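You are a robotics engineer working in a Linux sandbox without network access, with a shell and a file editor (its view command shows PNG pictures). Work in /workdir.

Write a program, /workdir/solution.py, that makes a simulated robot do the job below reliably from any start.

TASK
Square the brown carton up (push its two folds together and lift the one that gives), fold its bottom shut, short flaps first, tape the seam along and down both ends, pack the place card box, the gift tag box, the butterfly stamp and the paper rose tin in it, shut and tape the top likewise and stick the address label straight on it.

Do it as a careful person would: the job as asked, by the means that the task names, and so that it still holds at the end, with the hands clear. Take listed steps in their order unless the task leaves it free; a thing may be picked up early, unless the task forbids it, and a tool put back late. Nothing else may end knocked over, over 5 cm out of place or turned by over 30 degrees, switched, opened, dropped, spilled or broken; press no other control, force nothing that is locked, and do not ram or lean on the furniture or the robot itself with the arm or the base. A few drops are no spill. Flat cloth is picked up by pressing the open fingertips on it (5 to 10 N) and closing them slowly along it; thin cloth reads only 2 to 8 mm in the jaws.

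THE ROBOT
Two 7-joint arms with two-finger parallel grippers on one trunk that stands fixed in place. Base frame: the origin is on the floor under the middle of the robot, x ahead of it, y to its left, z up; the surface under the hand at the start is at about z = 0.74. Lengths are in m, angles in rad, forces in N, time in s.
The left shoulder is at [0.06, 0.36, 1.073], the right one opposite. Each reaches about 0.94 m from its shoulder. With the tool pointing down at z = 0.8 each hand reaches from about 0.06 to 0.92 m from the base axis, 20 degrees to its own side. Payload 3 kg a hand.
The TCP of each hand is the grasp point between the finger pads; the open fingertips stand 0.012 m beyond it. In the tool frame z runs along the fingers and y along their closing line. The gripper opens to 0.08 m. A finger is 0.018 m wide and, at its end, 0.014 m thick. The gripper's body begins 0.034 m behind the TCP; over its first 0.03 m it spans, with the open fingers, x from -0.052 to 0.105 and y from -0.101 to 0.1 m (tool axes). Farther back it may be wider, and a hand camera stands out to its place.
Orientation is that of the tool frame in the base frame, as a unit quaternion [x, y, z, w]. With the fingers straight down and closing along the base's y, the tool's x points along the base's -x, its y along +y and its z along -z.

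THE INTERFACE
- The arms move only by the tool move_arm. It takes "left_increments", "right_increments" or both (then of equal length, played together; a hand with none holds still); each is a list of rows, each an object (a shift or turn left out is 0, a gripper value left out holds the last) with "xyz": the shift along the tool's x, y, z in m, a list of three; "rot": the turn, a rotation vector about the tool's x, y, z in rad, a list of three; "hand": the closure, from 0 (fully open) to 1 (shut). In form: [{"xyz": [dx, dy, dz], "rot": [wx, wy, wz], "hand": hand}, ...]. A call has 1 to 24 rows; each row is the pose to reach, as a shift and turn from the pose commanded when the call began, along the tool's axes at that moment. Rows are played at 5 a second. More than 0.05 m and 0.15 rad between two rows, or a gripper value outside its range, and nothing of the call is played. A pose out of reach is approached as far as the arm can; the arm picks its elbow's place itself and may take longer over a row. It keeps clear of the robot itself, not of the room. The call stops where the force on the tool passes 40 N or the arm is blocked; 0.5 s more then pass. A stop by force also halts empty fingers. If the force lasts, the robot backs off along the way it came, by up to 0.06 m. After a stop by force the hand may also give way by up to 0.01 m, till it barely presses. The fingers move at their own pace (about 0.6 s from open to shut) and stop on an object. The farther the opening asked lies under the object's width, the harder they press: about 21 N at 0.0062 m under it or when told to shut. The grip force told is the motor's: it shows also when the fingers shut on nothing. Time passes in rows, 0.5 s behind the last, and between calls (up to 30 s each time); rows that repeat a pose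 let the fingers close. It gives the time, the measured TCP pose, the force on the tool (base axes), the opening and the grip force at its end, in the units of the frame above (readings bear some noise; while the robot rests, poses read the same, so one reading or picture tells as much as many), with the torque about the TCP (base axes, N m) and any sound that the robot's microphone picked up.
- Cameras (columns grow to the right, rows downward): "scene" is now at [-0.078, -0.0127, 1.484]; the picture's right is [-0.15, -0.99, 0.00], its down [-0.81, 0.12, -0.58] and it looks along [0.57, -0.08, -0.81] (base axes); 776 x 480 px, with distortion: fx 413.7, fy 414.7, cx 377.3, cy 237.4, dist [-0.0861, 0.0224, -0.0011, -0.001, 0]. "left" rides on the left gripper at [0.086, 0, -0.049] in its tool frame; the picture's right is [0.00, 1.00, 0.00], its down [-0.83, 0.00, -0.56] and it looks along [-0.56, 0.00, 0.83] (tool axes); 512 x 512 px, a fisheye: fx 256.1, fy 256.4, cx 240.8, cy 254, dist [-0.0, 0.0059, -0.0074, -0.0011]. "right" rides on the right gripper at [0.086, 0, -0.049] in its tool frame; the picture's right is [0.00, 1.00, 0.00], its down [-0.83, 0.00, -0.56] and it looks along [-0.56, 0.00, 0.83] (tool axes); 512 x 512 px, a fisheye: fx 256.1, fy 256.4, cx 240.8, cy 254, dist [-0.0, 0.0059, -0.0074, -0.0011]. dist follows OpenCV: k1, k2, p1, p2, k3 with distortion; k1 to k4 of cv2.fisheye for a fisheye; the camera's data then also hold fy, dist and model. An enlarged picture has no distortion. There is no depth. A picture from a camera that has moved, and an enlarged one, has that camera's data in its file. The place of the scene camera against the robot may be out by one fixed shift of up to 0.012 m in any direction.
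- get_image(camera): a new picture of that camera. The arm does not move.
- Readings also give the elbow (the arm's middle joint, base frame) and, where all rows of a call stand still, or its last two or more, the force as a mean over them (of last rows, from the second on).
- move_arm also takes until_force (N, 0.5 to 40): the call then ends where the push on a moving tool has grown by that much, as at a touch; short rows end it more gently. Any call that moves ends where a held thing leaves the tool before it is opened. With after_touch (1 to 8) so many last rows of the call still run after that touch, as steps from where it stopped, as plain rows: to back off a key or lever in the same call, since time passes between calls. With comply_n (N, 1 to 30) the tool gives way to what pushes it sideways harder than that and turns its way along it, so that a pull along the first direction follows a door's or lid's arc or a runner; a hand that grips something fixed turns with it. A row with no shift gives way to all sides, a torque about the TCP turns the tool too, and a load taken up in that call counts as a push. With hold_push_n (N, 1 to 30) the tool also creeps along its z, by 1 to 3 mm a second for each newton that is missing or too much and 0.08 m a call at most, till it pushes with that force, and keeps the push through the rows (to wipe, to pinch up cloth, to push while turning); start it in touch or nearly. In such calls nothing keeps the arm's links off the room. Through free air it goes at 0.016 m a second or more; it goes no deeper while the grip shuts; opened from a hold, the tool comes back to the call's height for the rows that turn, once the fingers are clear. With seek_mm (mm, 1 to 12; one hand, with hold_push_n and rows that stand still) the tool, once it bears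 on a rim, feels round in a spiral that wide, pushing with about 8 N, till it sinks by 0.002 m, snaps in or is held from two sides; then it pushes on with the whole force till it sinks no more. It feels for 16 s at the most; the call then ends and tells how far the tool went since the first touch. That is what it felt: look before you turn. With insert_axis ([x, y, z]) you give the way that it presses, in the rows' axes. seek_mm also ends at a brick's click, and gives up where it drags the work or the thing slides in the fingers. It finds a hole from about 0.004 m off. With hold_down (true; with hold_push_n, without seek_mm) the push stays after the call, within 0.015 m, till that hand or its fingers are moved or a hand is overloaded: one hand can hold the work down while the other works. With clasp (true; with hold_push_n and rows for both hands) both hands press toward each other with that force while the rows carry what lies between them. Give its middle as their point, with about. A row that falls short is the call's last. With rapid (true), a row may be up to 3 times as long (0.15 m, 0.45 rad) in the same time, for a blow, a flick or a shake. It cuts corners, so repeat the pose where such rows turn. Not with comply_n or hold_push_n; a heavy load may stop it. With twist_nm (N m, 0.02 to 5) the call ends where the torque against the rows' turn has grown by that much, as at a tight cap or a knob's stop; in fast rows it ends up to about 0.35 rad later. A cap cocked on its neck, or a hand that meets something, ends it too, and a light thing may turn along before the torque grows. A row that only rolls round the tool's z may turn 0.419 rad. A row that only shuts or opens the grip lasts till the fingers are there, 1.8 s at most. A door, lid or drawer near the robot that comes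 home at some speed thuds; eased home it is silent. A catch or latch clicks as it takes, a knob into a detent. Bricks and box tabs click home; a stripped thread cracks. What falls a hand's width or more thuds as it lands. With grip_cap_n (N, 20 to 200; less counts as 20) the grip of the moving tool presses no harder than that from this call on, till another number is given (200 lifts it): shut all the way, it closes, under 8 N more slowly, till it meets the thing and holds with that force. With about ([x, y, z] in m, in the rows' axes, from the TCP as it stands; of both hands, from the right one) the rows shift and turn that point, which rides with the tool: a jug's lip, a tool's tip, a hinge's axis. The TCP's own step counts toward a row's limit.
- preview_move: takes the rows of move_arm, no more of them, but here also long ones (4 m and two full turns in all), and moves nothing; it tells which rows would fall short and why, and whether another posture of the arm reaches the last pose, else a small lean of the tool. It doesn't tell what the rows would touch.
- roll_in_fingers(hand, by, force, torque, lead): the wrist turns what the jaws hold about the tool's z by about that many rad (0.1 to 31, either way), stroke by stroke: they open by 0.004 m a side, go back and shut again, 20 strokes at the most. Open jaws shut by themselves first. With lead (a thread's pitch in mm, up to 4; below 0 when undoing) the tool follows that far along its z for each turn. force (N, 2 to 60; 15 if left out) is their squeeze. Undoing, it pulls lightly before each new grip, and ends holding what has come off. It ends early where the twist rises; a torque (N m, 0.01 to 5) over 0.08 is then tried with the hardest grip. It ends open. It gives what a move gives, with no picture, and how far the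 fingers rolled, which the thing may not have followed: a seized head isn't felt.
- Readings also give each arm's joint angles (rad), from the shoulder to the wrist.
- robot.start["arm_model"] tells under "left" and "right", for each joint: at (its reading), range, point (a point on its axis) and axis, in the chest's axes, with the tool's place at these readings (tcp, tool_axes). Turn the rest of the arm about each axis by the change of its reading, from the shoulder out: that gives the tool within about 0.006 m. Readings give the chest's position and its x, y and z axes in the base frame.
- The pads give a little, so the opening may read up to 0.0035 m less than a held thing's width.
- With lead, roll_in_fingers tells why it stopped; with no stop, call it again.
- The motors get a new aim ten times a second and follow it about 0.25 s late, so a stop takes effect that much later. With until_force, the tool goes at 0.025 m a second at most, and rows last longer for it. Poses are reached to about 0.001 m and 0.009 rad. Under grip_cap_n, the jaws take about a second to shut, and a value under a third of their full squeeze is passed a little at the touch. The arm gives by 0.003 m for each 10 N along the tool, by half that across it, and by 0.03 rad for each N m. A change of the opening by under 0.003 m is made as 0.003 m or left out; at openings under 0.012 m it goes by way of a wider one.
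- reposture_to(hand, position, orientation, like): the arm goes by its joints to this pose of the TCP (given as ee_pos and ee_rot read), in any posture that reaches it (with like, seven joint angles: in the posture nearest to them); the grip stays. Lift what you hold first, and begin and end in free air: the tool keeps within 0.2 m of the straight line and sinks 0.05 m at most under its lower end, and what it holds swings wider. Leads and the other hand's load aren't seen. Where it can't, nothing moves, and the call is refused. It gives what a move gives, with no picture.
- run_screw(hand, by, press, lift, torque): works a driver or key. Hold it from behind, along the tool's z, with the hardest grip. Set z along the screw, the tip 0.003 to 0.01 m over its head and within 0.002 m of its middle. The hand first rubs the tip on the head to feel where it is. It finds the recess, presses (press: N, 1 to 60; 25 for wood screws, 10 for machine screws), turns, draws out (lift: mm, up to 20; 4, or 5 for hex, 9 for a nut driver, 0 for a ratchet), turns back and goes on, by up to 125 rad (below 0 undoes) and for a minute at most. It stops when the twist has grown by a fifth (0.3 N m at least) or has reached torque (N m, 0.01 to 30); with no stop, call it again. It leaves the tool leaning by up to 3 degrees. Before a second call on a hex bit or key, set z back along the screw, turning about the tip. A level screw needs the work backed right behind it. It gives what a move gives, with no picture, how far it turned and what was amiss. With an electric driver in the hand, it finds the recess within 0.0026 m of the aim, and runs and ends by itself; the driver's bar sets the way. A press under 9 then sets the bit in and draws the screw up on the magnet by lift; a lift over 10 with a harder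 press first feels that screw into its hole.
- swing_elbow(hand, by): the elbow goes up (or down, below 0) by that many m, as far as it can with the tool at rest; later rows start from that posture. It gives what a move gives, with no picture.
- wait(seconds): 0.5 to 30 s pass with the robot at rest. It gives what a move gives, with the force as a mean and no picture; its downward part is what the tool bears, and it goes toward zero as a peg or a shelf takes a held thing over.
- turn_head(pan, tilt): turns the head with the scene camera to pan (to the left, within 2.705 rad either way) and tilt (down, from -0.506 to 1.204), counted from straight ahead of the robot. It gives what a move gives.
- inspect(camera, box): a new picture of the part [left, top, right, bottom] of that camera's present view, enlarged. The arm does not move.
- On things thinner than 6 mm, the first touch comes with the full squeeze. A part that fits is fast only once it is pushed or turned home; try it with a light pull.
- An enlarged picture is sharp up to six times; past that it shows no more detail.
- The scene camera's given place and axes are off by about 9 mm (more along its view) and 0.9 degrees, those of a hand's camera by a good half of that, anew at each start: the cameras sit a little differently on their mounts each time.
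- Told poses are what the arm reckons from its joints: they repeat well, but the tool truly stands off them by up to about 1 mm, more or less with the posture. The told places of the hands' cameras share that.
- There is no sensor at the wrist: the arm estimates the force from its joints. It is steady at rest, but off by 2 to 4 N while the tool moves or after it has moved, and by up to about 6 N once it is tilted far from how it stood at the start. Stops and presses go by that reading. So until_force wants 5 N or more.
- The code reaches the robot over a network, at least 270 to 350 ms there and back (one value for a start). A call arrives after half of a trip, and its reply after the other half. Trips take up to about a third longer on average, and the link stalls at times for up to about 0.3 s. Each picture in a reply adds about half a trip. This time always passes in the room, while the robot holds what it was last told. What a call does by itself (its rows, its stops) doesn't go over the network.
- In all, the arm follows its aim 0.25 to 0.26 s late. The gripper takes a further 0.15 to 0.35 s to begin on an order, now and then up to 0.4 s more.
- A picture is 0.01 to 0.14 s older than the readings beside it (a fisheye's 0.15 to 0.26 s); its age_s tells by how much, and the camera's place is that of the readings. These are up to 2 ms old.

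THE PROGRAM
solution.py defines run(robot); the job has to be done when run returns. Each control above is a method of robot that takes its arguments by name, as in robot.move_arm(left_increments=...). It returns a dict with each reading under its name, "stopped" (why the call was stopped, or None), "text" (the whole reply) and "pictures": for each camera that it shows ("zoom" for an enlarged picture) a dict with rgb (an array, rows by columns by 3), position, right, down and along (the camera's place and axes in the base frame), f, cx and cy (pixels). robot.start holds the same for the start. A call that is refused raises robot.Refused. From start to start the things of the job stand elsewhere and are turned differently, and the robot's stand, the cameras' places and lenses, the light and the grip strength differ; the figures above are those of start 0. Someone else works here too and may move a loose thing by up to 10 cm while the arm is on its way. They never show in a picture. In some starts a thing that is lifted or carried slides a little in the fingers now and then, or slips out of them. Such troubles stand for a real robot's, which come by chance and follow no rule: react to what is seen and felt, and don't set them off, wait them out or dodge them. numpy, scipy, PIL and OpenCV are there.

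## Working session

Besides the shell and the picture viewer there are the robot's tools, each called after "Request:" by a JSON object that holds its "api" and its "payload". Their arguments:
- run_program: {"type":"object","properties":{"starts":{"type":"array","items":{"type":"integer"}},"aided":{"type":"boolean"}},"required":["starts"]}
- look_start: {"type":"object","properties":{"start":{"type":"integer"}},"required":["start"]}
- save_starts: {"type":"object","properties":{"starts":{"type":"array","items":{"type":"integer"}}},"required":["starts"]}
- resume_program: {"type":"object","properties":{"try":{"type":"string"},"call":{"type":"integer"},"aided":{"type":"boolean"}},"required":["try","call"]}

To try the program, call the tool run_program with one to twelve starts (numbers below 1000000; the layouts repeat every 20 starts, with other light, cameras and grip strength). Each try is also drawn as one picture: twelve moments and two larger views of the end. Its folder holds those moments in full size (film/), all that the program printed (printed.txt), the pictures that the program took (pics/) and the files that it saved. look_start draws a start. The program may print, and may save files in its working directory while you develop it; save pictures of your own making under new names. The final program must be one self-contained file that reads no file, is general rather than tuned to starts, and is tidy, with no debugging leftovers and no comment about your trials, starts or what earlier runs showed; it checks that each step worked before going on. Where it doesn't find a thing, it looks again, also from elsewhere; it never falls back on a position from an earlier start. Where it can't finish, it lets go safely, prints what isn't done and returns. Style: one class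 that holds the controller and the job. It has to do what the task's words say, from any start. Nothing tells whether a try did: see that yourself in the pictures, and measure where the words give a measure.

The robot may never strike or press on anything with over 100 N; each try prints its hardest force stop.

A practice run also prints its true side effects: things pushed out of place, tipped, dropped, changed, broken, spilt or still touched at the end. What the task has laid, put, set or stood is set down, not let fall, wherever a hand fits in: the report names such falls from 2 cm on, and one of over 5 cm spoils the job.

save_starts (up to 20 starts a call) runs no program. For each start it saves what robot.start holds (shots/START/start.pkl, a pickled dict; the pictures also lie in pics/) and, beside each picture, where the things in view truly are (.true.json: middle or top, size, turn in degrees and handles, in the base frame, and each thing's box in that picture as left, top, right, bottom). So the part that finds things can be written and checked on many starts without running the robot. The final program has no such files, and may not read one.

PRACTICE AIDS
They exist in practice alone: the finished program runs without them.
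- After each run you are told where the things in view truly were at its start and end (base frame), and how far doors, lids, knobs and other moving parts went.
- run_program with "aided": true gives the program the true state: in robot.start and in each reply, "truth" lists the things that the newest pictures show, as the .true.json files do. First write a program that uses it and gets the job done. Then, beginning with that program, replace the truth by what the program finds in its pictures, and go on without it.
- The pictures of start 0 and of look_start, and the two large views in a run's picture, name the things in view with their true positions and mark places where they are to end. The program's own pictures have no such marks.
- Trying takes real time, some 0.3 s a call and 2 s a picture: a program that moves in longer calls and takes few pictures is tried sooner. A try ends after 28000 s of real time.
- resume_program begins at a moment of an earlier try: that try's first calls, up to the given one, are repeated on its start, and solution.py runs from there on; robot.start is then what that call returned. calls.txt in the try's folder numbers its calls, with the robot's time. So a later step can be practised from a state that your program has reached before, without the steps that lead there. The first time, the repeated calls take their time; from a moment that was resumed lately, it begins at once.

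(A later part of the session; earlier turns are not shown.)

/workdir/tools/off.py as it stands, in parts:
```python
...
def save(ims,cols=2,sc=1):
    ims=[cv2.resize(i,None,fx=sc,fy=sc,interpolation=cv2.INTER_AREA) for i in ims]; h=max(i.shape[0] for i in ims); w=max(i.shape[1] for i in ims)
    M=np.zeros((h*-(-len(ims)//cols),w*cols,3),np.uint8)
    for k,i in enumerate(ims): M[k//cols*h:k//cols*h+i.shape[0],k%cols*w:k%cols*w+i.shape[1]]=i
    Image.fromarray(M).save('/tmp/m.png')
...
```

Request:
{"api": "run_program", "payload": {"starts": [400,401,402,403,404,405,406,407,408,411]}}

```text
start 400: the program ran to its end; ended at 1277 s after 582 calls; force stops 0; side effects: none; picture: runs/167_start400/film.png
truly, at the start (base frame, m): brown carton middle [0.365, 0.015, 0.742], turned -88.0 degrees; place card box middle [0.489, 0.374, 0.762], turned -8.0 degrees; brown carton inside top [0.32, 0.013, 0.818], turned -88.0 degrees; gift tag box middle [0.582, 0.364, 0.76], turned -8.0 degrees; butterfly stamp middle [0.471, 0.243, 0.759], turned -3.0 degrees; paper rose tin middle [0.564, 0.23, 0.762], turned -8.0 degrees; address label middle [0.44, -0.511, 0.815], turned -108.0 degrees; carton leaflet middle [0.714, -0.139, 0.873], turned -89.0 degrees; brown carton back top flap middle [0.458, -0.132, 0.751], turned to 0.0 degrees (shut 90.0, open 0.0); brown carton front top flap middle [0.453, 0.017, 0.742], turned to 0.0 degrees (shut 90.0, open 0.0); brown carton left top flap middle [0.448, 0.052, 0.748], turned to 0.0 degrees (shut 90.0, open 0.0); brown carton back wall middle [0.369, -0.135, 0.751], turned to 178.0 degrees (shut 90.0, open 0.0); order board middle [0.527, 0.306, 0.743], turned -8.0 degrees; brown carton left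 wall middle [0.363, 0.05, 0.748], turned to 2.0 degrees (shut 90.0, open 0.0); red parcel tape gun middle [0.404, -0.316, 0.769], turned 3.0 degrees; brown carton back bottom flap middle [0.28, -0.138, 0.751], turned to 0.0 degrees (shut 90.0, open 0.0)
truly, at the end (base frame, m): brown carton middle [0.495, 0.01, 0.792], turned -108.0 degrees; address label middle [0.457, 0.025, 0.845], turned -19.0 degrees; label feeder middle [0.464, -0.519, 0.777], turned -108.0 degrees; order board middle [0.527, 0.306, 0.743], turned -8.0 degrees; red parcel tape gun middle [0.406, -0.331, 0.769], turned -6.0 degrees; carton leaflet middle [0.721, -0.137, 0.873], turned -87.0 degrees; brown carton left top flap middle [0.446, 0.1, 0.839], turned to 90.0 degrees (shut 90.0, open 0.0); brown carton left wall middle [0.456, 0.137, 0.792], turned to 87.5 degrees (shut 90.0, open 0.0)
truly, parts that move: brown carton back top flap turns from 90 (shut) to 0 (open) degrees: 0 at the start, -86.1 to 90.3 on the way, 90.1 at the end; brown carton front top flap turns from 90 (shut) to 0 (open) degrees: 0 at the start, -87.4 to 90.3 on the way, 90.3 at the end; brown carton left top flap turns from 90 (shut) to 0 (open) degrees: 0 at the start, 0 to 163.8 on the way, 90 at the end; brown carton back wall turns from 90 (shut) to 0 (open) degrees: 178 at the start, 45.8 to 178 on the way, 92.5 at the end; brown carton left wall turns from 90 (shut) to 0 (open) degrees: 2 at the start, 2 to 134.2 on the way, 87.5 at the end; brown carton back bottom flap turns from 90 (shut) to 0 (open) degrees: 0 at the start, -1.4 to 90.3 on the way, 90 at the end; brown carton right top flap turns from 90 (shut) to 0 (open) degrees: -0 at the start, -0 to 171.4 on the way, 91.1 at the end; brown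 carton right wall turns from 90 (shut) to 0 (open) degrees: 2 at the start, 2 to 134.2 on the way, 87.5 at the end
The job is done.

start 401: the program ran to its end; ended at 1218 s after 544 calls; force stops 0; side effects: none; picture: runs/167_start401/film.png
truly, at the start (base frame, m): brown carton middle [0.48, 0.11, 0.742], turned -83.0 degrees; place card box middle [0.428, 0.484, 0.762], turned 32.0 degrees; brown carton inside top [0.436, 0.104, 0.818], turned -83.0 degrees; gift tag box middle [0.506, 0.536, 0.76], turned 32.0 degrees; butterfly stamp middle [0.497, 0.372, 0.759], turned 37.0 degrees; paper rose tin middle [0.577, 0.421, 0.762], turned 32.0 degrees; address label middle [0.504, -0.39, 0.815], turned -130.0 degrees; order board middle [0.5, 0.456, 0.743], turned 32.0 degrees; carton leaflet middle [0.797, 0.001, 0.873], turned -103.0 degrees; brown carton back top flap middle [0.587, -0.028, 0.751], turned to 0.0 degrees (shut 90.0, open 0.0); brown carton back wall middle [0.499, -0.039, 0.751], turned to 178.0 degrees (shut 90.0, open 0.0); brown carton front top flap middle [0.568, 0.121, 0.742], turned to 0.0 degrees (shut 90.0, open 0.0); brown carton left top flap middle [0.56, 0.155, 0.748], turned to 0.0 degrees (shut 90.0, open 0.0); brown carton left wall middle [0.476, 0.145, 0.748], turned to 2.0 degrees (shut 90.0, open 0.0); brown carton left bottom flap middle [0.392, 0.134, 0.748], turned to 0.0 degrees (shut 90.0, open 0.0); brown carton back bottom flap middle [0.411, -0.05, 0.751], turned to 0.0 degrees (shut 90.0, open 0.0)
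truly, at the end (base frame, m): brown carton middle [0.575, 0.119, 0.792], turned -108.0 degrees; address label middle [0.535, 0.129, 0.845], turned -18.0 degrees; label feeder middle [0.524, -0.406, 0.777], turned -130.0 degrees; brown carton left top flap middle [0.525, 0.21, 0.839], turned to 90.0 degrees (shut 90.0, open 0.0); brown carton left wall middle [0.535, 0.247, 0.792], turned to 87.5 degrees (shut 90.0, open 0.0); order board middle [0.5, 0.456, 0.743], turned 32.0 degrees; brown carton front top flap middle [0.538, 0.131, 0.843], turned to 90.3 degrees (shut 90.0, open 0.0); red parcel tape gun middle [0.497, -0.22, 0.769], turned -4.0 degrees; brown carton back top flap middle [0.463, 0.149, 0.843], turned to 90.2 degrees (shut 90.0, open 0.0); brown carton back wall middle [0.427, 0.161, 0.792], turned to 92.5 degrees (shut 90.0, open 0.0); brown carton right top flap middle [0.476, 0.071, 0.838], turned to 91.1 degrees (shut 90.0, open 0.0)
truly, parts that move: brown carton back top flap turns from 90 (shut) to 0 (open) degrees: 0 at the start, -86.1 to 90.3 on the way, 90.2 at the end; brown carton back wall turns from 90 (shut) to 0 (open) degrees: 178 at the start, 45.8 to 178 on the way, 92.5 at the end; brown carton front top flap turns from 90 (shut) to 0 (open) degrees: 0 at the start, -85.9 to 90.3 on the way, 90.3 at the end; brown carton left top flap turns from 90 (shut) to 0 (open) degrees: 0 at the start, 0 to 165.4 on the way, 90 at the end; brown carton left wall turns from 90 (shut) to 0 (open) degrees: 2 at the start, 2 to 134.2 on the way, 87.5 at the end; brown carton left bottom flap turns from 90 (shut) to 0 (open) degrees: 0 at the start, 0 to 167.2 on the way, 89.7 at the end; brown carton back bottom flap turns from 90 (shut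) to 0 (open) degrees: 0 at the start, 0 to 90.3 on the way, 90 at the end; brown carton right bottom flap turns from 90 (shut) to 0 (open) degrees: -0 at the start, -0 to 165.2 on the way, 89.7 at the end
The job is done.

start 402: the program ran to its end; ended at 1295 s after 605 calls; force stops 0; side effects: none; picture: runs/167_start402/film.png
truly, at the start (base frame, m): brown carton middle [0.574, 0.091, 0.742], turned -74.0 degrees; place card box middle [0.564, 0.461, 0.762], turned -24.0 degrees; brown carton inside top [0.531, 0.078, 0.818], turned -74.0 degrees; gift tag box middle [0.652, 0.426, 0.76], turned -24.0 degrees; butterfly stamp middle [0.511, 0.341, 0.759], turned -19.0 degrees; paper rose tin middle [0.597, 0.303, 0.762], turned -24.0 degrees; address label middle [0.543, -0.468, 0.815], turned -89.0 degrees; order board middle [0.582, 0.386, 0.743], turned -24.0 degrees; brown carton back wall middle [0.616, -0.053, 0.751], turned to 178.0 degrees (shut 90.0, open 0.0); brown carton back bottom flap middle [0.53, -0.078, 0.751], turned to 0.0 degrees (shut 90.0, open 0.0); red parcel tape gun middle [0.572, -0.292, 0.769], turned -2.0 degrees; brown carton back top flap middle [0.701, -0.029, 0.751], turned to 0.0 degrees (shut 90.0, open 0.0); brown carton left wall middle [0.565, 0.124, 0.748], turned to 2.0 degrees (shut 90.0, open 0.0); brown carton left top flap middle [0.646, 0.148, 0.748], turned to 0.0 degrees (shut 90.0, open 0.0); carton leaflet middle [0.875, -0.064, 0.873], turned -80.0 degrees; brown carton left bottom flap middle [0.483, 0.101, 0.748], turned to 0.0 degrees (shut 90.0, open 0.0)
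truly, at the end (base frame, m): brown carton middle [0.629, 0.053, 0.792], turned -108.0 degrees; address label middle [0.593, 0.066, 0.845], turned -18.0 degrees; label feeder middle [0.569, -0.468, 0.777], turned -89.0 degrees; red parcel tape gun middle [0.568, -0.279, 0.769], turned 5.0 degrees; order board middle [0.582, 0.386, 0.743], turned -24.0 degrees; brown carton left top flap middle [0.578, 0.143, 0.839], turned to 90.0 degrees (shut 90.0, open 0.0); brown carton left wall middle [0.589, 0.18, 0.792], turned to 87.7 degrees (shut 90.0, open 0.0); brown carton back top flap middle [0.517, 0.082, 0.843], turned to 90.1 degrees (shut 90.0, open 0.0); brown carton front top flap middle [0.592, 0.064, 0.843], turned to 90.3 degrees (shut 90.0, open 0.0); brown carton back wall middle [0.481, 0.094, 0.793], turned to 92.3 degrees (shut 90.0, open 0.0)
truly, parts that move: brown carton back wall turns from 90 (shut) to 0 (open) degrees: 178 at the start, 45.8 to 178 on the way, 92.3 at the end; brown carton back bottom flap turns from 90 (shut) to 0 (open) degrees: 0 at the start, 0 to 90.3 on the way, 89.9 at the end; brown carton back top flap turns from 90 (shut) to 0 (open) degrees: 0 at the start, -85.6 to 90.3 on the way, 90.1 at the end; brown carton left wall turns from 90 (shut) to 0 (open) degrees: 2 at the start, 2 to 134.2 on the way, 87.7 at the end; brown carton left top flap turns from 90 (shut) to 0 (open) degrees: 0 at the start, 0 to 168.9 on the way, 90 at the end; brown carton left bottom flap turns from 90 (shut) to 0 (open) degrees: 0 at the start, 0 to 172 on the way, 89.7 at the end; brown carton front top flap turns from 90 (shut) to 0 (open) degrees: 0 at the start, -85.9 to 90.3 on the way, 90.3 at the end; brown carton right bottom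 flap turns from 90 (shut) to 0 (open) degrees: -0 at the start, -0 to 163.4 on the way, 89.7 at the end
Trouble: the gun slipped out of the right hand.
The job is done.

start 403: the program ran to its end; ended at 1244 s after 571 calls; force stops 0; side effects: none; picture: runs/167_start403/film.png
truly, at the start (base frame, m): brown carton middle [0.606, 0.066, 0.742], turned -86.0 degrees; place card box middle [0.649, 0.363, 0.762], turned 68.0 degrees; brown carton inside top [0.562, 0.063, 0.818], turned -86.0 degrees; gift tag box middle [0.681, 0.451, 0.76], turned 68.0 degrees; butterfly stamp middle [0.771, 0.313, 0.759], turned 73.0 degrees; paper rose tin middle [0.806, 0.401, 0.762], turned 68.0 degrees; address label middle [0.58, -0.53, 0.815], turned -54.0 degrees; brown carton back bottom flap middle [0.528, -0.089, 0.751], turned to 0.0 degrees (shut 90.0, open 0.0); brown carton back wall middle [0.616, -0.083, 0.751], turned to 178.0 degrees (shut 90.0, open 0.0); order board middle [0.724, 0.383, 0.743], turned 68.0 degrees; brown carton back top flap middle [0.705, -0.078, 0.751], turned to 0.0 degrees (shut 90.0, open 0.0); brown carton front bottom flap middle [0.518, 0.06, 0.742], turned to 0.0 degrees (shut 90.0, open 0.0); red parcel tape gun middle [0.657, -0.336, 0.769], turned 0.0 degrees; brown carton left bottom flap middle [0.519, 0.095, 0.748], turned to 0.0 degrees (shut 90.0, open 0.0); brown carton left wall middle [0.604, 0.101, 0.748], turned to 2.0 degrees (shut 90.0, open 0.0); brown carton front top flap middle [0.695, 0.072, 0.742], turned to 0.0 degrees (shut 90.0, open 0.0)
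truly, at the end (base frame, m): brown carton middle [0.639, 0.03, 0.792], turned -108.0 degrees; address label middle [0.601, 0.046, 0.845], turned -18.0 degrees; label feeder middle [0.602, -0.514, 0.777], turned -54.0 degrees; red parcel tape gun middle [0.662, -0.32, 0.769], turned 5.0 degrees; order board middle [0.724, 0.383, 0.743], turned 68.0 degrees; brown carton left top flap middle [0.59, 0.121, 0.839], turned to 89.9 degrees (shut 90.0, open 0.0); brown carton left wall middle [0.6, 0.157, 0.792], turned to 87.5 degrees (shut 90.0, open 0.0); brown carton back top flap middle [0.528, 0.06, 0.843], turned to 90.1 degrees (shut 90.0, open 0.0); brown carton front top flap middle [0.603, 0.042, 0.843], turned to 90.2 degrees (shut 90.0, open 0.0); brown carton back wall middle [0.491, 0.072, 0.793], turned to 92.5 degrees (shut 90.0, open 0.0)
truly, parts that move: brown carton back bottom flap turns from 90 (shut) to 0 (open) degrees: 0 at the start, 0 to 90.3 on the way, 89.9 at the end; brown carton back wall turns from 90 (shut) to 0 (open) degrees: 178 at the start, 45 to 178 on the way, 92.5 at the end; brown carton back top flap turns from 90 (shut) to 0 (open) degrees: 0 at the start, -86.7 to 90.3 on the way, 90.1 at the end; brown carton front bottom flap turns from 90 (shut) to 0 (open) degrees: 0 at the start, 0 to 90.3 on the way, 90 at the end; brown carton left bottom flap turns from 90 (shut) to 0 (open) degrees: 0 at the start, 0 to 168.3 on the way, 89.7 at the end; brown carton left wall turns from 90 (shut) to 0 (open) degrees: 2 at the start, 2 to 135 on the way, 87.5 at the end; brown carton front top flap turns from 90 (shut) to 0 (open) degrees: 0 at the start, -86.4 to 90.3 on the way, 90.2 at the end; brown carton left top flap turns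 from 90 (shut) to 0 (open) degrees: 0 at the start, 0 to 165.2 on the way, 89.9 at the end
Trouble: the gun slipped out of the right hand.
The job is done.

start 404: the program ran to its end; ended at 1207 s after 538 calls; force stops 0; side effects: none; picture: runs/167_start404/film.png
truly, at the start (base frame, m): brown carton middle [0.508, 0.091, 0.742], turned -71.0 degrees; place card box middle [0.56, 0.461, 0.762], turned 29.0 degrees; brown carton inside top [0.465, 0.077, 0.818], turned -71.0 degrees; gift tag box middle [0.641, 0.509, 0.76], turned 29.0 degrees; butterfly stamp middle [0.623, 0.346, 0.759], turned 34.0 degrees; paper rose tin middle [0.706, 0.391, 0.762], turned 29.0 degrees; address label middle [0.627, -0.475, 0.815], turned -59.0 degrees; brown carton back wall middle [0.556, -0.05, 0.751], turned to 178.0 degrees (shut 90.0, open 0.0); brown carton back bottom flap middle [0.472, -0.079, 0.751], turned to 0.0 degrees (shut 90.0, open 0.0); brown carton back top flap middle [0.64, -0.022, 0.751], turned to 0.0 degrees (shut 90.0, open 0.0); brown carton front bottom flap middle [0.424, 0.063, 0.742], turned to 0.0 degrees (shut 90.0, open 0.0); brown carton left wall middle [0.496, 0.125, 0.748], turned to 2.0 degrees (shut 90.0, open 0.0); brown carton left bottom flap middle [0.416, 0.097, 0.748], turned to 0.0 degrees (shut 90.0, open 0.0); brown carton front top flap middle [0.592, 0.12, 0.742], turned to 0.0 degrees (shut 90.0, open 0.0); brown carton left top flap middle [0.577, 0.152, 0.748], turned to 0.0 degrees (shut 90.0, open 0.0); order board middle [0.631, 0.43, 0.743], turned 29.0 degrees
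truly, at the end (base frame, m): brown carton middle [0.59, 0.079, 0.792], turned -108.0 degrees; address label middle [0.555, 0.095, 0.845], turned -18.0 degrees; label feeder middle [0.649, -0.463, 0.777], turned -59.0 degrees; red parcel tape gun middle [0.585, -0.299, 0.769], turned 6.0 degrees; brown carton left top flap middle [0.541, 0.171, 0.839], turned to 90.0 degrees (shut 90.0, open 0.0); order board middle [0.631, 0.43, 0.743], turned 29.0 degrees; brown carton left wall middle [0.551, 0.207, 0.792], turned to 88.2 degrees (shut 90.0, open 0.0); brown carton front top flap middle [0.554, 0.091, 0.843], turned to 90.3 degrees (shut 90.0, open 0.0); brown carton back top flap middle [0.479, 0.111, 0.843], turned to 90.1 degrees (shut 90.0, open 0.0); brown carton back wall middle [0.443, 0.123, 0.793], turned to 91.8 degrees (shut 90.0, open 0.0)
truly, parts that move: brown carton back wall turns from 90 (shut) to 0 (open) degrees: 178 at the start, 45.8 to 178 on the way, 91.8 at the end; brown carton back bottom flap turns from 90 (shut) to 0 (open) degrees: 0 at the start, -1.5 to 90.4 on the way, 89.9 at the end; brown carton back top flap turns from 90 (shut) to 0 (open) degrees: 0 at the start, -86.4 to 90.4 on the way, 90.1 at the end; brown carton front bottom flap turns from 90 (shut) to 0 (open) degrees: 0 at the start, -1 to 90.4 on the way, 89.9 at the end; brown carton left wall turns from 90 (shut) to 0 (open) degrees: 2 at the start, 2 to 134.2 on the way, 88.2 at the end; brown carton left bottom flap turns from 90 (shut) to 0 (open) degrees: 0 at the start, 0 to 161.8 on the way, 89.7 at the end; brown carton front top flap turns from 90 (shut) to 0 (open) degrees: 0 at the start, -87.5 to 90.3 on the way, 90.3 at the end; brown carton left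 top flap turns from 90 (shut) to 0 (open) degrees: 0 at the start, 0 to 166.4 on the way, 90 at the end
The job is done.

start 405: the program ran to its end; ended at 1208 s after 553 calls; force stops 0; side effects: none; picture: runs/167_start405/film.png
truly, at the start (base frame, m): brown carton middle [0.494, 0.221, 0.742], turned -97.0 degrees; place card box middle [0.544, 0.445, 0.762], turned -170.0 degrees; brown carton inside top [0.449, 0.227, 0.818], turned -97.0 degrees; gift tag box middle [0.452, 0.427, 0.76], turned -170.0 degrees; butterfly stamp middle [0.522, 0.576, 0.759], turned -165.0 degrees; paper rose tin middle [0.429, 0.56, 0.762], turned -170.0 degrees; address label middle [0.433, -0.347, 0.815], turned -128.0 degrees; brown carton back wall middle [0.476, 0.073, 0.751], turned to 178.0 degrees (shut 90.0, open 0.0); brown carton back top flap middle [0.564, 0.062, 0.751], turned to 0.0 degrees (shut 90.0, open 0.0); order board middle [0.488, 0.499, 0.743], turned -170.0 degrees; brown carton back bottom flap middle [0.387, 0.083, 0.751], turned to 0.0 degrees (shut 90.0, open 0.0); brown carton front top flap middle [0.582, 0.211, 0.742], turned to 0.0 degrees (shut 90.0, open 0.0); brown carton left wall middle [0.498, 0.256, 0.748], turned to 2.0 degrees (shut 90.0, open 0.0); brown carton left top flap middle [0.582, 0.246, 0.748], turned to 0.0 degrees (shut 90.0, open 0.0); brown carton front bottom flap middle [0.405, 0.232, 0.742], turned to 0.0 degrees (shut 90.0, open 0.0); brown carton left bottom flap middle [0.413, 0.266, 0.748], turned to 0.0 degrees (shut 90.0, open 0.0)
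truly, at the end (base frame, m): brown carton middle [0.573, 0.135, 0.792], turned -109.0 degrees; address label middle [0.533, 0.139, 0.845], turned 161.0 degrees; brown carton left top flap middle [0.524, 0.226, 0.839], turned to 90.0 degrees (shut 90.0, open 0.0); brown carton left wall middle [0.535, 0.262, 0.792], turned to 87.5 degrees (shut 90.0, open 0.0); label feeder middle [0.454, -0.363, 0.777], turned -128.0 degrees; brown carton front top flap middle [0.537, 0.147, 0.843], turned to 90.3 degrees (shut 90.0, open 0.0); brown carton back top flap middle [0.461, 0.166, 0.843], turned to 90.1 degrees (shut 90.0, open 0.0); order board middle [0.488, 0.499, 0.743], turned -170.0 degrees; red parcel tape gun middle [0.504, -0.172, 0.769], turned 13.0 degrees; carton leaflet middle [0.797, 0.157, 0.873], turned -86.0 degrees; brown carton back wall middle [0.425, 0.178, 0.792], turned to 92.5 degrees (shut 90.0, open 0.0); brown carton right top flap middle [0.474, 0.087, 0.838], turned to 91.1 degrees (shut 90.0, open 0.0); tea towel middle [0.745, -0.636, 0.756], its own corners [[0.72, -0.563, 0.741], [0.617, -0.659, 0.741], [0.862, -0.689, 0.744], [0.793, -0.521, 0.742]], 28% lying open; brown carton back bottom flap middle [0.461, 0.166, 0.742], turned to 90.0 degrees (shut 90.0, open 0.0)
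truly, parts that move: brown carton back wall turns from 90 (shut) to 0 (open) degrees: 178 at the start, 46 to 178 on the way, 92.5 at the end; brown carton back top flap turns from 90 (shut) to 0 (open) degrees: 0 at the start, -85.8 to 90.3 on the way, 90.1 at the end; brown carton back bottom flap turns from 90 (shut) to 0 (open) degrees: 0 at the start, 0 to 90.3 on the way, 90 at the end; brown carton front top flap turns from 90 (shut) to 0 (open) degrees: 0 at the start, -86.7 to 90.3 on the way, 90.3 at the end; brown carton left wall turns from 90 (shut) to 0 (open) degrees: 2 at the start, 2 to 134 on the way, 87.5 at the end; brown carton left top flap turns from 90 (shut) to 0 (open) degrees: 0 at the start, 0 to 166.6 on the way, 90 at the end; brown carton front bottom flap turns from 90 (shut) to 0 (open) degrees: 0 at the start, 0 to 90.3 on the way, 90 at the end; brown carton left bottom flap turns from 90 (shut) to 0 (open) degrees: 0 at the start, 0 to 168.6 on the way, 89.7 at the end
The job is done.

start 406: the program ran to its end; ended at 1190 s after 539 calls; force stops 0; side effects: none; picture: runs/167_start406/film.png
truly, at the start (base frame, m): brown carton middle [0.59, 0.061, 0.742], turned -88.0 degrees; place card box middle [0.641, 0.423, 0.762], turned -14.0 degrees; brown carton inside top [0.545, 0.06, 0.818], turned -88.0 degrees; gift tag box middle [0.733, 0.404, 0.76], turned -14.0 degrees; butterfly stamp middle [0.61, 0.295, 0.759], turned -9.0 degrees; paper rose tin middle [0.701, 0.272, 0.762], turned -14.0 degrees; address label middle [0.587, -0.505, 0.815], turned -124.0 degrees; brown carton back bottom flap middle [0.505, -0.091, 0.751], turned to 0.0 degrees (shut 90.0, open 0.0); brown carton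 back wall middle [0.594, -0.088, 0.751], turned to 178.0 degrees (shut 90.0, open 0.0); order board middle [0.672, 0.352, 0.743], turned -14.0 degrees; brown carton front bottom flap middle [0.501, 0.059, 0.742], turned to 0.0 degrees (shut 90.0, open 0.0); brown carton left bottom flap middle [0.504, 0.094, 0.748], turned to 0.0 degrees (shut 90.0, open 0.0); brown carton left wall middle [0.589, 0.096, 0.748], turned to 2.0 degrees (shut 90.0, open 0.0); brown carton back top flap middle [0.683, -0.086, 0.751], turned to 0.0 degrees (shut 90.0, open 0.0); brown carton front top flap middle [0.679, 0.064, 0.742], turned to 0.0 degrees (shut 90.0, open 0.0); brown carton left top flap middle [0.674, 0.099, 0.748], turned to 0.0 degrees (shut 90.0, open 0.0)
truly, at the end (base frame, m): brown carton middle [0.644, 0.018, 0.792], turned -108.0 degrees; address label middle [0.605, 0.034, 0.845], turned -19.0 degrees; label feeder middle [0.609, -0.519, 0.777], turned -124.0 degrees; red parcel tape gun middle [0.603, -0.294, 0.769], turned 5.0 degrees; order board middle [0.672, 0.352, 0.743], turned -14.0 degrees; brown carton left top flap middle [0.594, 0.109, 0.839], turned to 91.0 degrees (shut 90.0, open 0.0); brown carton left wall middle [0.605, 0.146, 0.792], turned to 87.8 degrees (shut 90.0, open 0.0); brown carton back top flap middle [0.532, 0.049, 0.843], turned to 90.1 degrees (shut 90.0, open 0.0); brown carton front top flap middle [0.607, 0.03, 0.843], turned to 90.3 degrees (shut 90.0, open 0.0); brown carton right top flap middle [0.546, -0.03, 0.839], turned to 90.1 degrees (shut 90.0, open 0.0); brown carton right wall middle [0.535, -0.066, 0.792], turned to 87.8 degrees (shut 90.0, open 0.0)
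truly, parts that move: brown carton back bottom flap turns from 90 (shut) to 0 (open) degrees: 0 at the start, -0.6 to 90.3 on the way, 90 at the end; brown carton back wall turns from 90 (shut) to 0 (open) degrees: 178 at the start, 45.5 to 178 on the way, 92.2 at the end; brown carton front bottom flap turns from 90 (shut) to 0 (open) degrees: 0 at the start, -0.8 to 90.3 on the way, 90 at the end; brown carton left bottom flap turns from 90 (shut) to 0 (open) degrees: 0 at the start, 0 to 170.7 on the way, 89.7 at the end; brown carton left wall turns from 90 (shut) to 0 (open) degrees: 2 at the start, 2 to 134.5 on the way, 87.8 at the end; brown carton back top flap turns from 90 (shut) to 0 (open) degrees: 0 at the start, -84.9 to 90.3 on the way, 90.1 at the end; brown carton front top flap turns from 90 (shut) to 0 (open) degrees: 0 at the start, -86.1 to 90.3 on the way, 90.3 at the end; brown carton left top flap turns from 90 (shut) to 0 (open) degrees: 0 at the start, 0 to 170.9 on the way, 91 at the end
The job is done.

start 407: the program ran to its end; ended at 1260 s after 551 calls; force stops 0; side effects: none; picture: runs/167_start407/film.png
truly, at the start (base frame, m): brown carton middle [0.51, 0.07, 0.742], turned -90.0 degrees; place card box middle [0.523, 0.368, 0.762], turned 101.0 degrees; brown carton inside top [0.465, 0.07, 0.818], turned -90.0 degrees; gift tag box middle [0.502, 0.46, 0.76], turned 101.0 degrees; butterfly stamp middle [0.653, 0.394, 0.759], turned 106.0 degrees; paper rose tin middle [0.634, 0.486, 0.762], turned 101.0 degrees; address label middle [0.544, -0.435, 0.815], turned -90.0 degrees; brown carton back wall middle [0.51, -0.08, 0.751], turned to 178.0 degrees (shut 90.0, open 0.0); brown carton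 back bottom flap middle [0.421, -0.08, 0.751], turned to 0.0 degrees (shut 90.0, open 0.0); brown carton back top flap middle [0.599, -0.08, 0.751], turned to 0.0 degrees (shut 90.0, open 0.0); brown carton front bottom flap middle [0.421, 0.07, 0.742], turned to 0.0 degrees (shut 90.0, open 0.0); brown carton left wall middle [0.51, 0.105, 0.748], turned to 2.0 degrees (shut 90.0, open 0.0); brown carton left bottom flap middle [0.425, 0.105, 0.748], turned to 0.0 degrees (shut 90.0, open 0.0); brown carton front top flap middle [0.599, 0.07, 0.742], turned to 0.0 degrees (shut 90.0, open 0.0); brown carton left top flap middle [0.595, 0.105, 0.748], turned to 0.0 degrees (shut 90.0, open 0.0); red parcel tape gun middle [0.53, -0.289, 0.769], turned 0.0 degrees
truly, at the end (base frame, m): brown carton middle [0.582, 0.109, 0.792], turned -108.0 degrees; address label middle [0.541, 0.12, 0.845], turned -18.0 degrees; label feeder middle [0.57, -0.435, 0.777], turned -90.0 degrees; brown carton left top flap middle [0.533, 0.2, 0.839], turned to 90.0 degrees (shut 90.0, open 0.0); brown carton left wall middle [0.543, 0.237, 0.792], turned to 87.8 degrees (shut 90.0, open 0.0); order board middle [0.575, 0.426, 0.743], turned 101.0 degrees; red parcel tape gun middle [0.515, -0.244, 0.769], turned 6.0 degrees; brown carton front top flap middle [0.546, 0.121, 0.843], turned to 90.3 degrees (shut 90.0, open 0.0); brown carton back top flap middle [0.471, 0.14, 0.843], turned to 90.1 degrees (shut 90.0, open 0.0); brown carton back wall middle [0.435, 0.152, 0.792], turned to 92.2 degrees (shut 90.0, open 0.0); brown carton right top flap middle [0.484, 0.061, 0.839], turned to 90.0 degrees (shut 90.0, open 0.0); brown carton back bottom flap middle [0.471, 0.14,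 0.742], turned to 90.0 degrees (shut 90.0, open 0.0)
truly, parts that move: brown carton back wall turns from 90 (shut) to 0 (open) degrees: 178 at the start, 45.4 to 178 on the way, 92.2 at the end; brown carton back bottom flap turns from 90 (shut) to 0 (open) degrees: 0 at the start, 0 to 90.3 on the way, 90 at the end; brown carton back top flap turns from 90 (shut) to 0 (open) degrees: 0 at the start, -86 to 90.3 on the way, 90.1 at the end; brown carton front bottom flap turns from 90 (shut) to 0 (open) degrees: 0 at the start, 0 to 90.3 on the way, 90 at the end; brown carton left wall turns from 90 (shut) to 0 (open) degrees: 2 at the start, 2 to 134.6 on the way, 87.8 at the end; brown carton left bottom flap turns from 90 (shut) to 0 (open) degrees: 0 at the start, 0 to 169.4 on the way, 89.7 at the end; brown carton front top flap turns from 90 (shut) to 0 (open) degrees: 0 at the start, -86.2 to 90.3 on the way, 90.3 at the end; brown carton left top flap turns from 90 (shut) to 0 (open) degrees: 0 at the start, 0 to 162.5 on the way, 90 at the end
The job is done.

start 408: the program ran to its end; ended at 1185 s after 539 calls; force stops 0; side effects: none; picture: runs/167_start408/film.png
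truly, at the start (base frame, m): brown carton middle [0.583, 0.092, 0.742], turned -121.0 degrees; place card box middle [0.566, 0.493, 0.762], turned -17.0 degrees; brown carton inside top [0.545, 0.115, 0.818], turned -121.0 degrees; gift tag box middle [0.657, 0.468, 0.76], turned -17.0 degrees; butterfly stamp middle [0.528, 0.366, 0.759], turned -12.0 degrees; paper rose tin middle [0.618, 0.339, 0.762], turned -17.0 degrees; address label middle [0.521, -0.468, 0.815], turned -83.0 degrees; brown carton back wall middle [0.506, -0.037, 0.751], turned to 178.0 degrees (shut 90.0, open 0.0); brown carton back top flap middle [0.583, -0.082, 0.751], turned to 0.0 degrees (shut 90.0, open 0.0); brown carton back bottom flap middle [0.43, 0.009, 0.751], turned to 0.0 degrees (shut 90.0, open 0.0); brown carton front top flap middle [0.66, 0.046, 0.742], turned to 0.0 degrees (shut 90.0, open 0.0); order board middle [0.593, 0.42, 0.743], turned -17.0 degrees; brown carton left wall middle [0.601, 0.122, 0.748], turned to 2.0 degrees (shut 90.0, open 0.0); brown carton left top flap middle [0.674, 0.079, 0.748], turned to 0.0 degrees (shut 90.0, open 0.0); brown carton right bottom flap middle [0.415, -0.023, 0.744], turned to -0.0 degrees (shut 90.0, open 0.0); brown carton front bottom flap middle [0.507, 0.138, 0.742], turned to 0.0 degrees (shut 90.0, open 0.0)
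truly, at the end (base frame, m): brown carton middle [0.595, 0.066, 0.792], turned -106.0 degrees; address label middle [0.555, 0.077, 0.845], turned -16.0 degrees; label feeder middle [0.546, -0.465, 0.777], turned -83.0 degrees; order board middle [0.593, 0.42, 0.743], turned -17.0 degrees; red parcel tape gun middle [0.571, -0.27, 0.769], turned 5.0 degrees; brown carton left top flap middle [0.542, 0.155, 0.839], turned to 90.0 degrees (shut 90.0, open 0.0); brown carton left wall middle [0.551, 0.192, 0.792], turned to 88.3 degrees (shut 90.0, open 0.0); brown carton front top flap middle [0.559, 0.076, 0.843], turned to 90.3 degrees (shut 90.0, open 0.0); brown carton back top flap middle [0.483, 0.093, 0.843], turned to 90.1 degrees (shut 90.0, open 0.0); brown carton back wall middle [0.446, 0.103, 0.792], turned to 91.7 degrees (shut 90.0, open 0.0)
truly, parts that move: brown carton back wall turns from 90 (shut) to 0 (open) degrees: 178 at the start, 45.6 to 178 on the way, 91.7 at the end; brown carton back top flap turns from 90 (shut) to 0 (open) degrees: 0 at the start, -87.1 to 90.4 on the way, 90.1 at the end; brown carton back bottom flap turns from 90 (shut) to 0 (open) degrees: 0 at the start, 0 to 90.3 on the way, 90 at the end; brown carton front top flap turns from 90 (shut) to 0 (open) degrees: 0 at the start, -86.6 to 90.4 on the way, 90.3 at the end; brown carton left wall turns from 90 (shut) to 0 (open) degrees: 2 at the start, 2 to 134.4 on the way, 88.3 at the end; brown carton left top flap turns from 90 (shut) to 0 (open) degrees: 0 at the start, 0 to 162.9 on the way, 90 at the end; brown carton right bottom flap turns from 90 (shut) to 0 (open) degrees: -0 at the start, -0 to 161.9 on the way, 89.7 at the end; brown carton front bottom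 flap turns from 90 (shut) to 0 (open) degrees: 0 at the start, 0 to 90.4 on the way, 90 at the end
The job is done.

start 411: the program ran to its end; ended at 1205 s after 551 calls; force stops 0; side effects: none; picture: runs/167_start411/film.png
truly, at the start (base frame, m): place card box middle [0.631, 0.295, 0.762], turned 123.0 degrees; brown carton inside top [0.589, 0.079, 0.818], turned -90.0 degrees; gift tag box middle [0.578, 0.372, 0.76], turned 123.0 degrees; butterfly stamp middle [0.742, 0.366, 0.759], turned 128.0 degrees; paper rose tin middle [0.691, 0.445, 0.762], turned 123.0 degrees; address label middle [0.632, -0.492, 0.815], turned -112.0 degrees; brown carton back bottom flap middle [0.544, -0.07, 0.751], turned to 0.0 degrees (shut 90.0, open 0.0); brown carton right bottom flap middle [0.547, -0.106, 0.744], turned to -0.0 degrees (shut 90.0, open 0.0); brown carton back wall middle [0.632, -0.071, 0.751], turned to 178.0 degrees (shut 90.0, open 0.0); brown carton front bottom flap middle [0.545, 0.079, 0.742], turned to 0.0 degrees (shut 90.0, open 0.0); brown carton left bottom flap middle [0.549, 0.115, 0.748], turned to 0.0 degrees (shut 90.0, open 0.0); brown carton back top flap middle [0.721, -0.072, 0.751], turned to 0.0 degrees (shut 90.0, open 0.0); brown carton left wall middle [0.634, 0.114, 0.748], turned to 2.0 degrees (shut 90.0, open 0.0); red parcel tape gun middle [0.626, -0.315, 0.769], turned -7.0 degrees; order board middle [0.658, 0.368, 0.743], turned 123.0 degrees; brown carton front top flap middle [0.722, 0.078, 0.742], turned to 0.0 degrees (shut 90.0, open 0.0)
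truly, at the end (base frame, m): brown carton middle [0.653, 0.039, 0.792], turned -107.0 degrees; address label middle [0.615, 0.052, 0.845], turned -17.0 degrees; label feeder middle [0.656, -0.502, 0.777], turned -113.0 degrees; red parcel tape gun middle [0.63, -0.323, 0.769], turned -6.0 degrees; order board middle [0.658, 0.368, 0.743], turned 123.0 degrees; brown carton left top flap middle [0.602, 0.128, 0.839], turned to 89.9 degrees (shut 90.0, open 0.0); brown carton left wall middle [0.612, 0.165, 0.792], turned to 87.5 degrees (shut 90.0, open 0.0); brown carton back top flap middle [0.541, 0.067, 0.843], turned to 90.1 degrees (shut 90.0, open 0.0); brown carton front top flap middle [0.617, 0.05, 0.843], turned to 90.2 degrees (shut 90.0, open 0.0); brown carton back wall middle [0.504, 0.078, 0.793], turned to 92.5 degrees (shut 90.0, open 0.0)
truly, parts that move: brown carton back bottom flap turns from 90 (shut) to 0 (open) degrees: 0 at the start, 0 to 90.3 on the way, 89.9 at the end; brown carton right bottom flap turns from 90 (shut) to 0 (open) degrees: -0 at the start, -0 to 168 on the way, 89.7 at the end; brown carton back wall turns from 90 (shut) to 0 (open) degrees: 178 at the start, 45.8 to 178 on the way, 92.5 at the end; brown carton front bottom flap turns from 90 (shut) to 0 (open) degrees: 0 at the start, 0 to 90.3 on the way, 90 at the end; brown carton left bottom flap turns from 90 (shut) to 0 (open) degrees: 0 at the start, 0 to 164.5 on the way, 89.7 at the end; brown carton back top flap turns from 90 (shut) to 0 (open) degrees: 0 at the start, -86.7 to 90.3 on the way, 90.1 at the end; brown carton left wall turns from 90 (shut) to 0 (open) degrees: 2 at the start, 2 to 134.2 on the way, 87.5 at the end; brown carton front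 top flap turns from 90 (shut) to 0 (open) degrees: 0 at the start, -86.7 to 90.3 on the way, 90.2 at the end
The job is done.
```

```bash
cd /workdir; cat tools/sheet.py; ls runs/167_start400/pics | grep png | tail -52 | tr '\n' ' '
```

```text
"""sheet.py RUN : per try, the four taped halves, the packed carton and the end."""
import sys,glob,json,numpy as np
from PIL import Image, ImageDraw
runs=sorted(glob.glob('/workdir/runs/%s_*'%sys.argv[1])); W,H=212,190
def tiles(d):
    taped=[]; zooms=sorted(glob.glob(d+'/pics/*_zoom.png'))
    for f in sorted(glob.glob(d+'/pics/*_right.json')):
        j=json.load(open(f)); j=j.get('camera',j); z=j['position'][2]
        if abs(j['right'][0])>0.9 and (abs(z-1.069)<0.006 or abs(z-0.995)<0.006): taped.append(f[:-4]+'png')
    num=lambda f:int(f.split('/')[-1][:3])
    good=[f for k,f in enumerate(taped) if k and num(f)-num(taped[k-1])>25 and (k+1==len(taped) or num(taped[k+1])-num(f)>25) and k%2==1] if len(taped)==8 else None
    if good is None or len(good)!=4:
        good=[f for k,f in enumerate(taped) if k+1==len(taped) or sum(num(f)<num(z)<num(taped[k+1]) for z in zooms)>=5 and not any(num(f)<num(r)<num(taped[k+1]) for r in glob.glob(d+'/pics/*_right.png'))]
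    out=[Image.open(f).convert('RGB').crop((70,40,420,354)) for f in good[:4]]
    lefts=[num(f) for f in glob.glob(d+'/pics/*_left.png') if num(f)<num(taped[-1])]
    after=[z for z in zooms if num(z)>max(lefts)]
    for f in (after[1],zooms[-1]):
        i=Image.open(f).convert('RGB'); w,h=i.size; out.append(i.crop((w*.27,h*.27,w*.73,h*.83)))
    return out
for part in range(0,len(runs),5):
    M=Image.new('RGB',(W*6,H*len(runs[part:part+5])))
    for r,d in enumerate(runs[part:part+5]):
        for c,i in enumerate(tiles(d)): M.paste(i.resize((W,H),Image.LANCZOS),(c*W,r*H))
        ImageDraw.Draw(M).text((3,r*H+3),d.split('start')[-1],fill=(255,0,255))
    M.save('/workdir/sheet%d.png'%(part//5))
296_zoom.png 310_zoom.png 314_zoom.png 328_zoom.png 331_zoom.png 339_zoom.png 341_left.png 344_left.png 351_zoom.png 358_left.png 361_left.png 366_zoom.png 375_left.png 378_left.png 383_zoom.png 391_left.png 394_left.png 399_zoom.png 409_zoom.png 418_zoom.png 423_zoom.png 426_zoom.png 436_zoom.png 439_right.png 443_zoom.png 447_zoom.png 450_right.png 453_right.png 487_right.png 490_zoom.png 494_zoom.png 507_zoom.png 510_zoom.png 523_zoom.png 526_right.png 530_zoom.png 533_zoom.png 536_right.png 539_right.png 573_right.png 577_zoom.png 578_zoom.png 580_right.png 583_right.png 590_zoom.png 593_right.png 600_zoom.png 603_zoom.png 605_left.png 624_zoom.png 640_zoom.png 641_zoom.png 
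```

```bash
cd /workdir; python3 tools/sheet.py 167; python3 - <<'EOF'
from PIL import Image
a,b=Image.open('/workdir/sheet0.png'),Image.open('/workdir/sheet1.png')
M=Image.new('RGB',(a.width,a.height+b.height)); M.paste(a,(0,0)); M.paste(b,(0,a.height)); M.save('/tmp/s.png')
EOF
```

```text
(no output)
```

View /tmp/s.png

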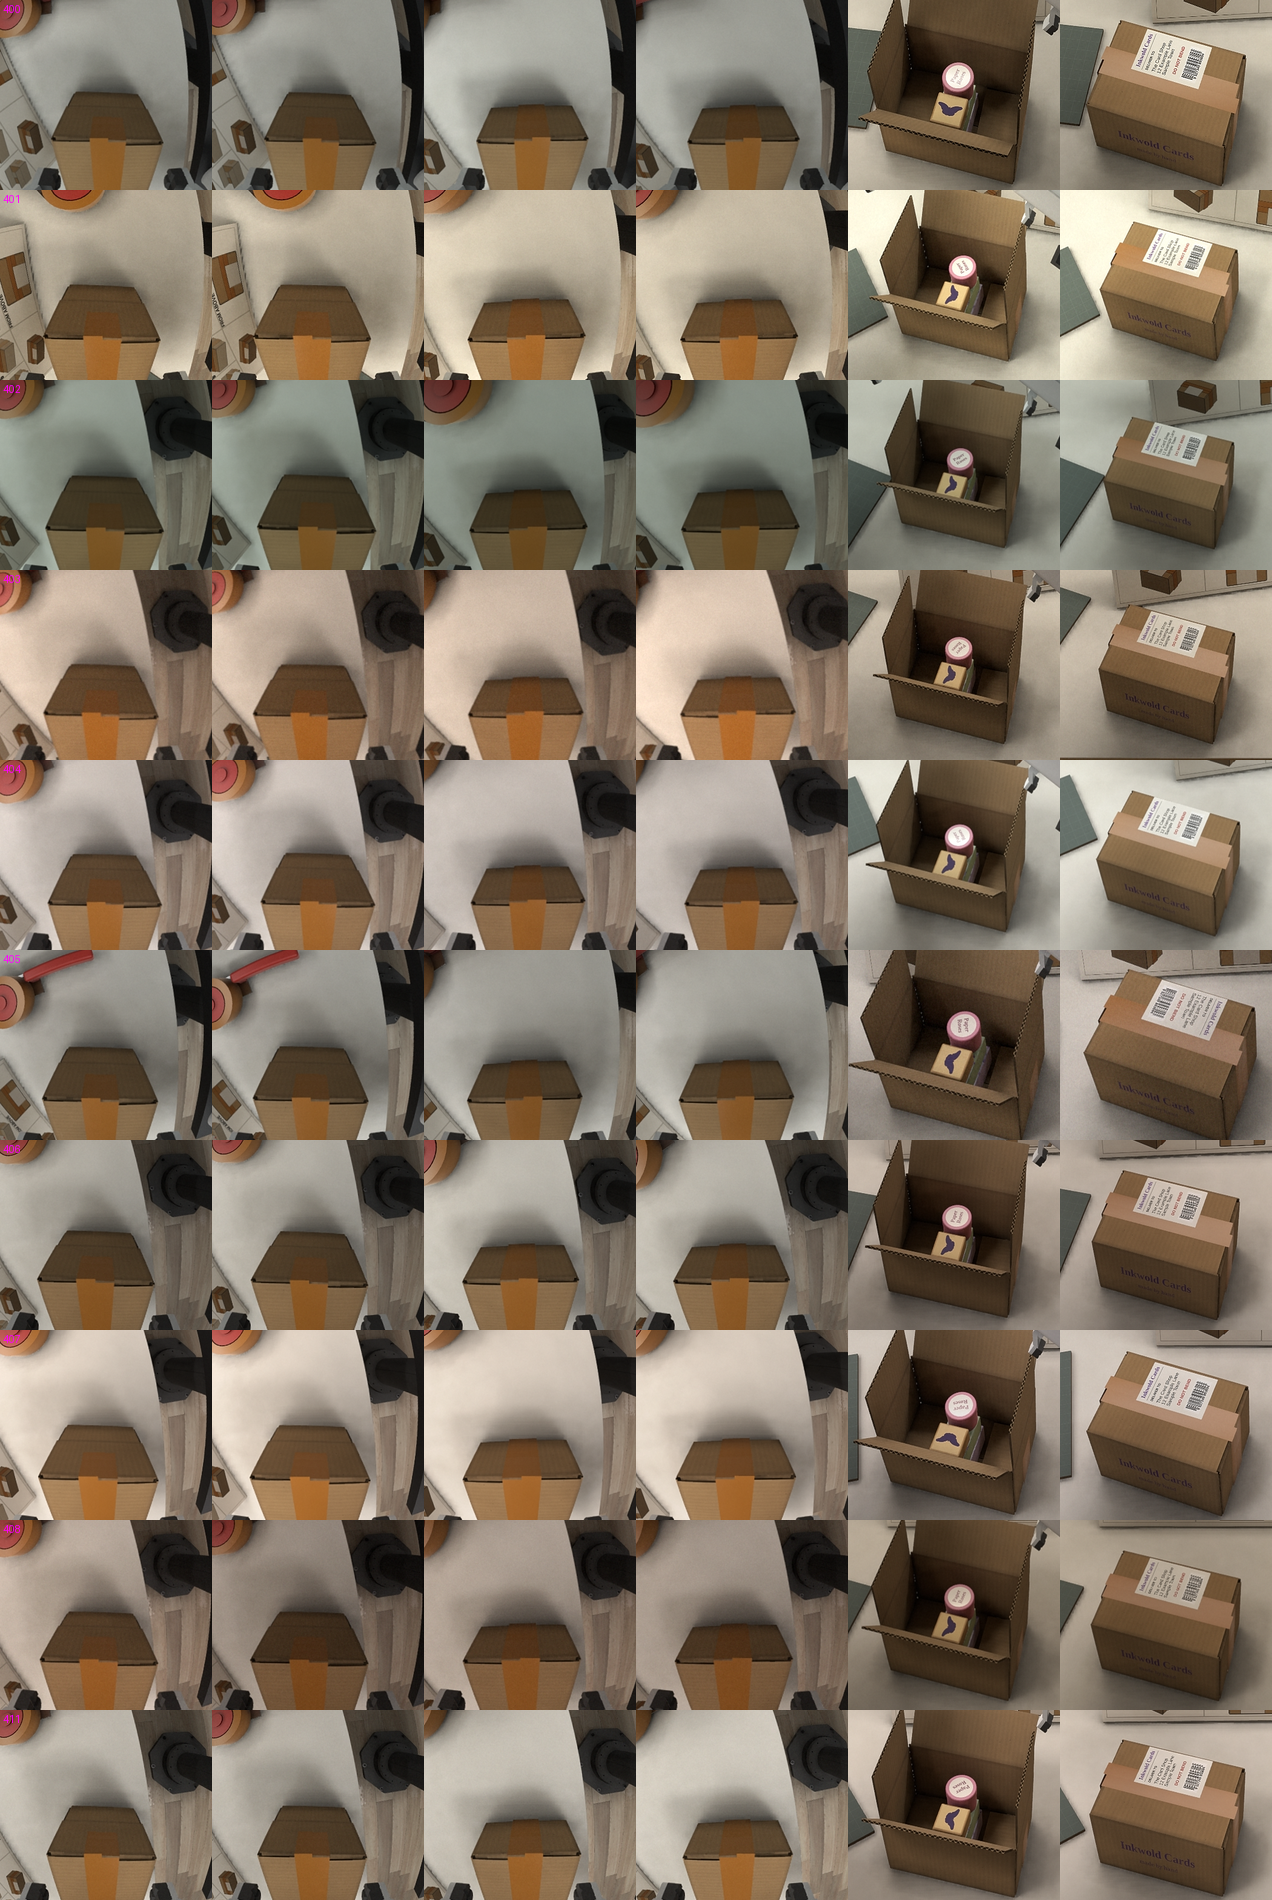

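```bash
cd /workdir; cmp solution.py dev/final_j.py && echo same; grep -n -i -E "truth|debug|open\(|pickle|trial|earlier run|print\(" solution.py | cut -c1-150; wc -l solution.py; python3 -m pyflakes solution.py 2>&1 | head
```

```text
same
1950:        print(f'Trouble: {trouble}.')
1956:                print(f'Trouble in letting go: {error}.')
1965:        print('Not done: ' + ', '.join(step[0] for step in steps) + '.' if steps else 'The job is done.')
1969 solution.py
python3.13: No module named pyflakes
```

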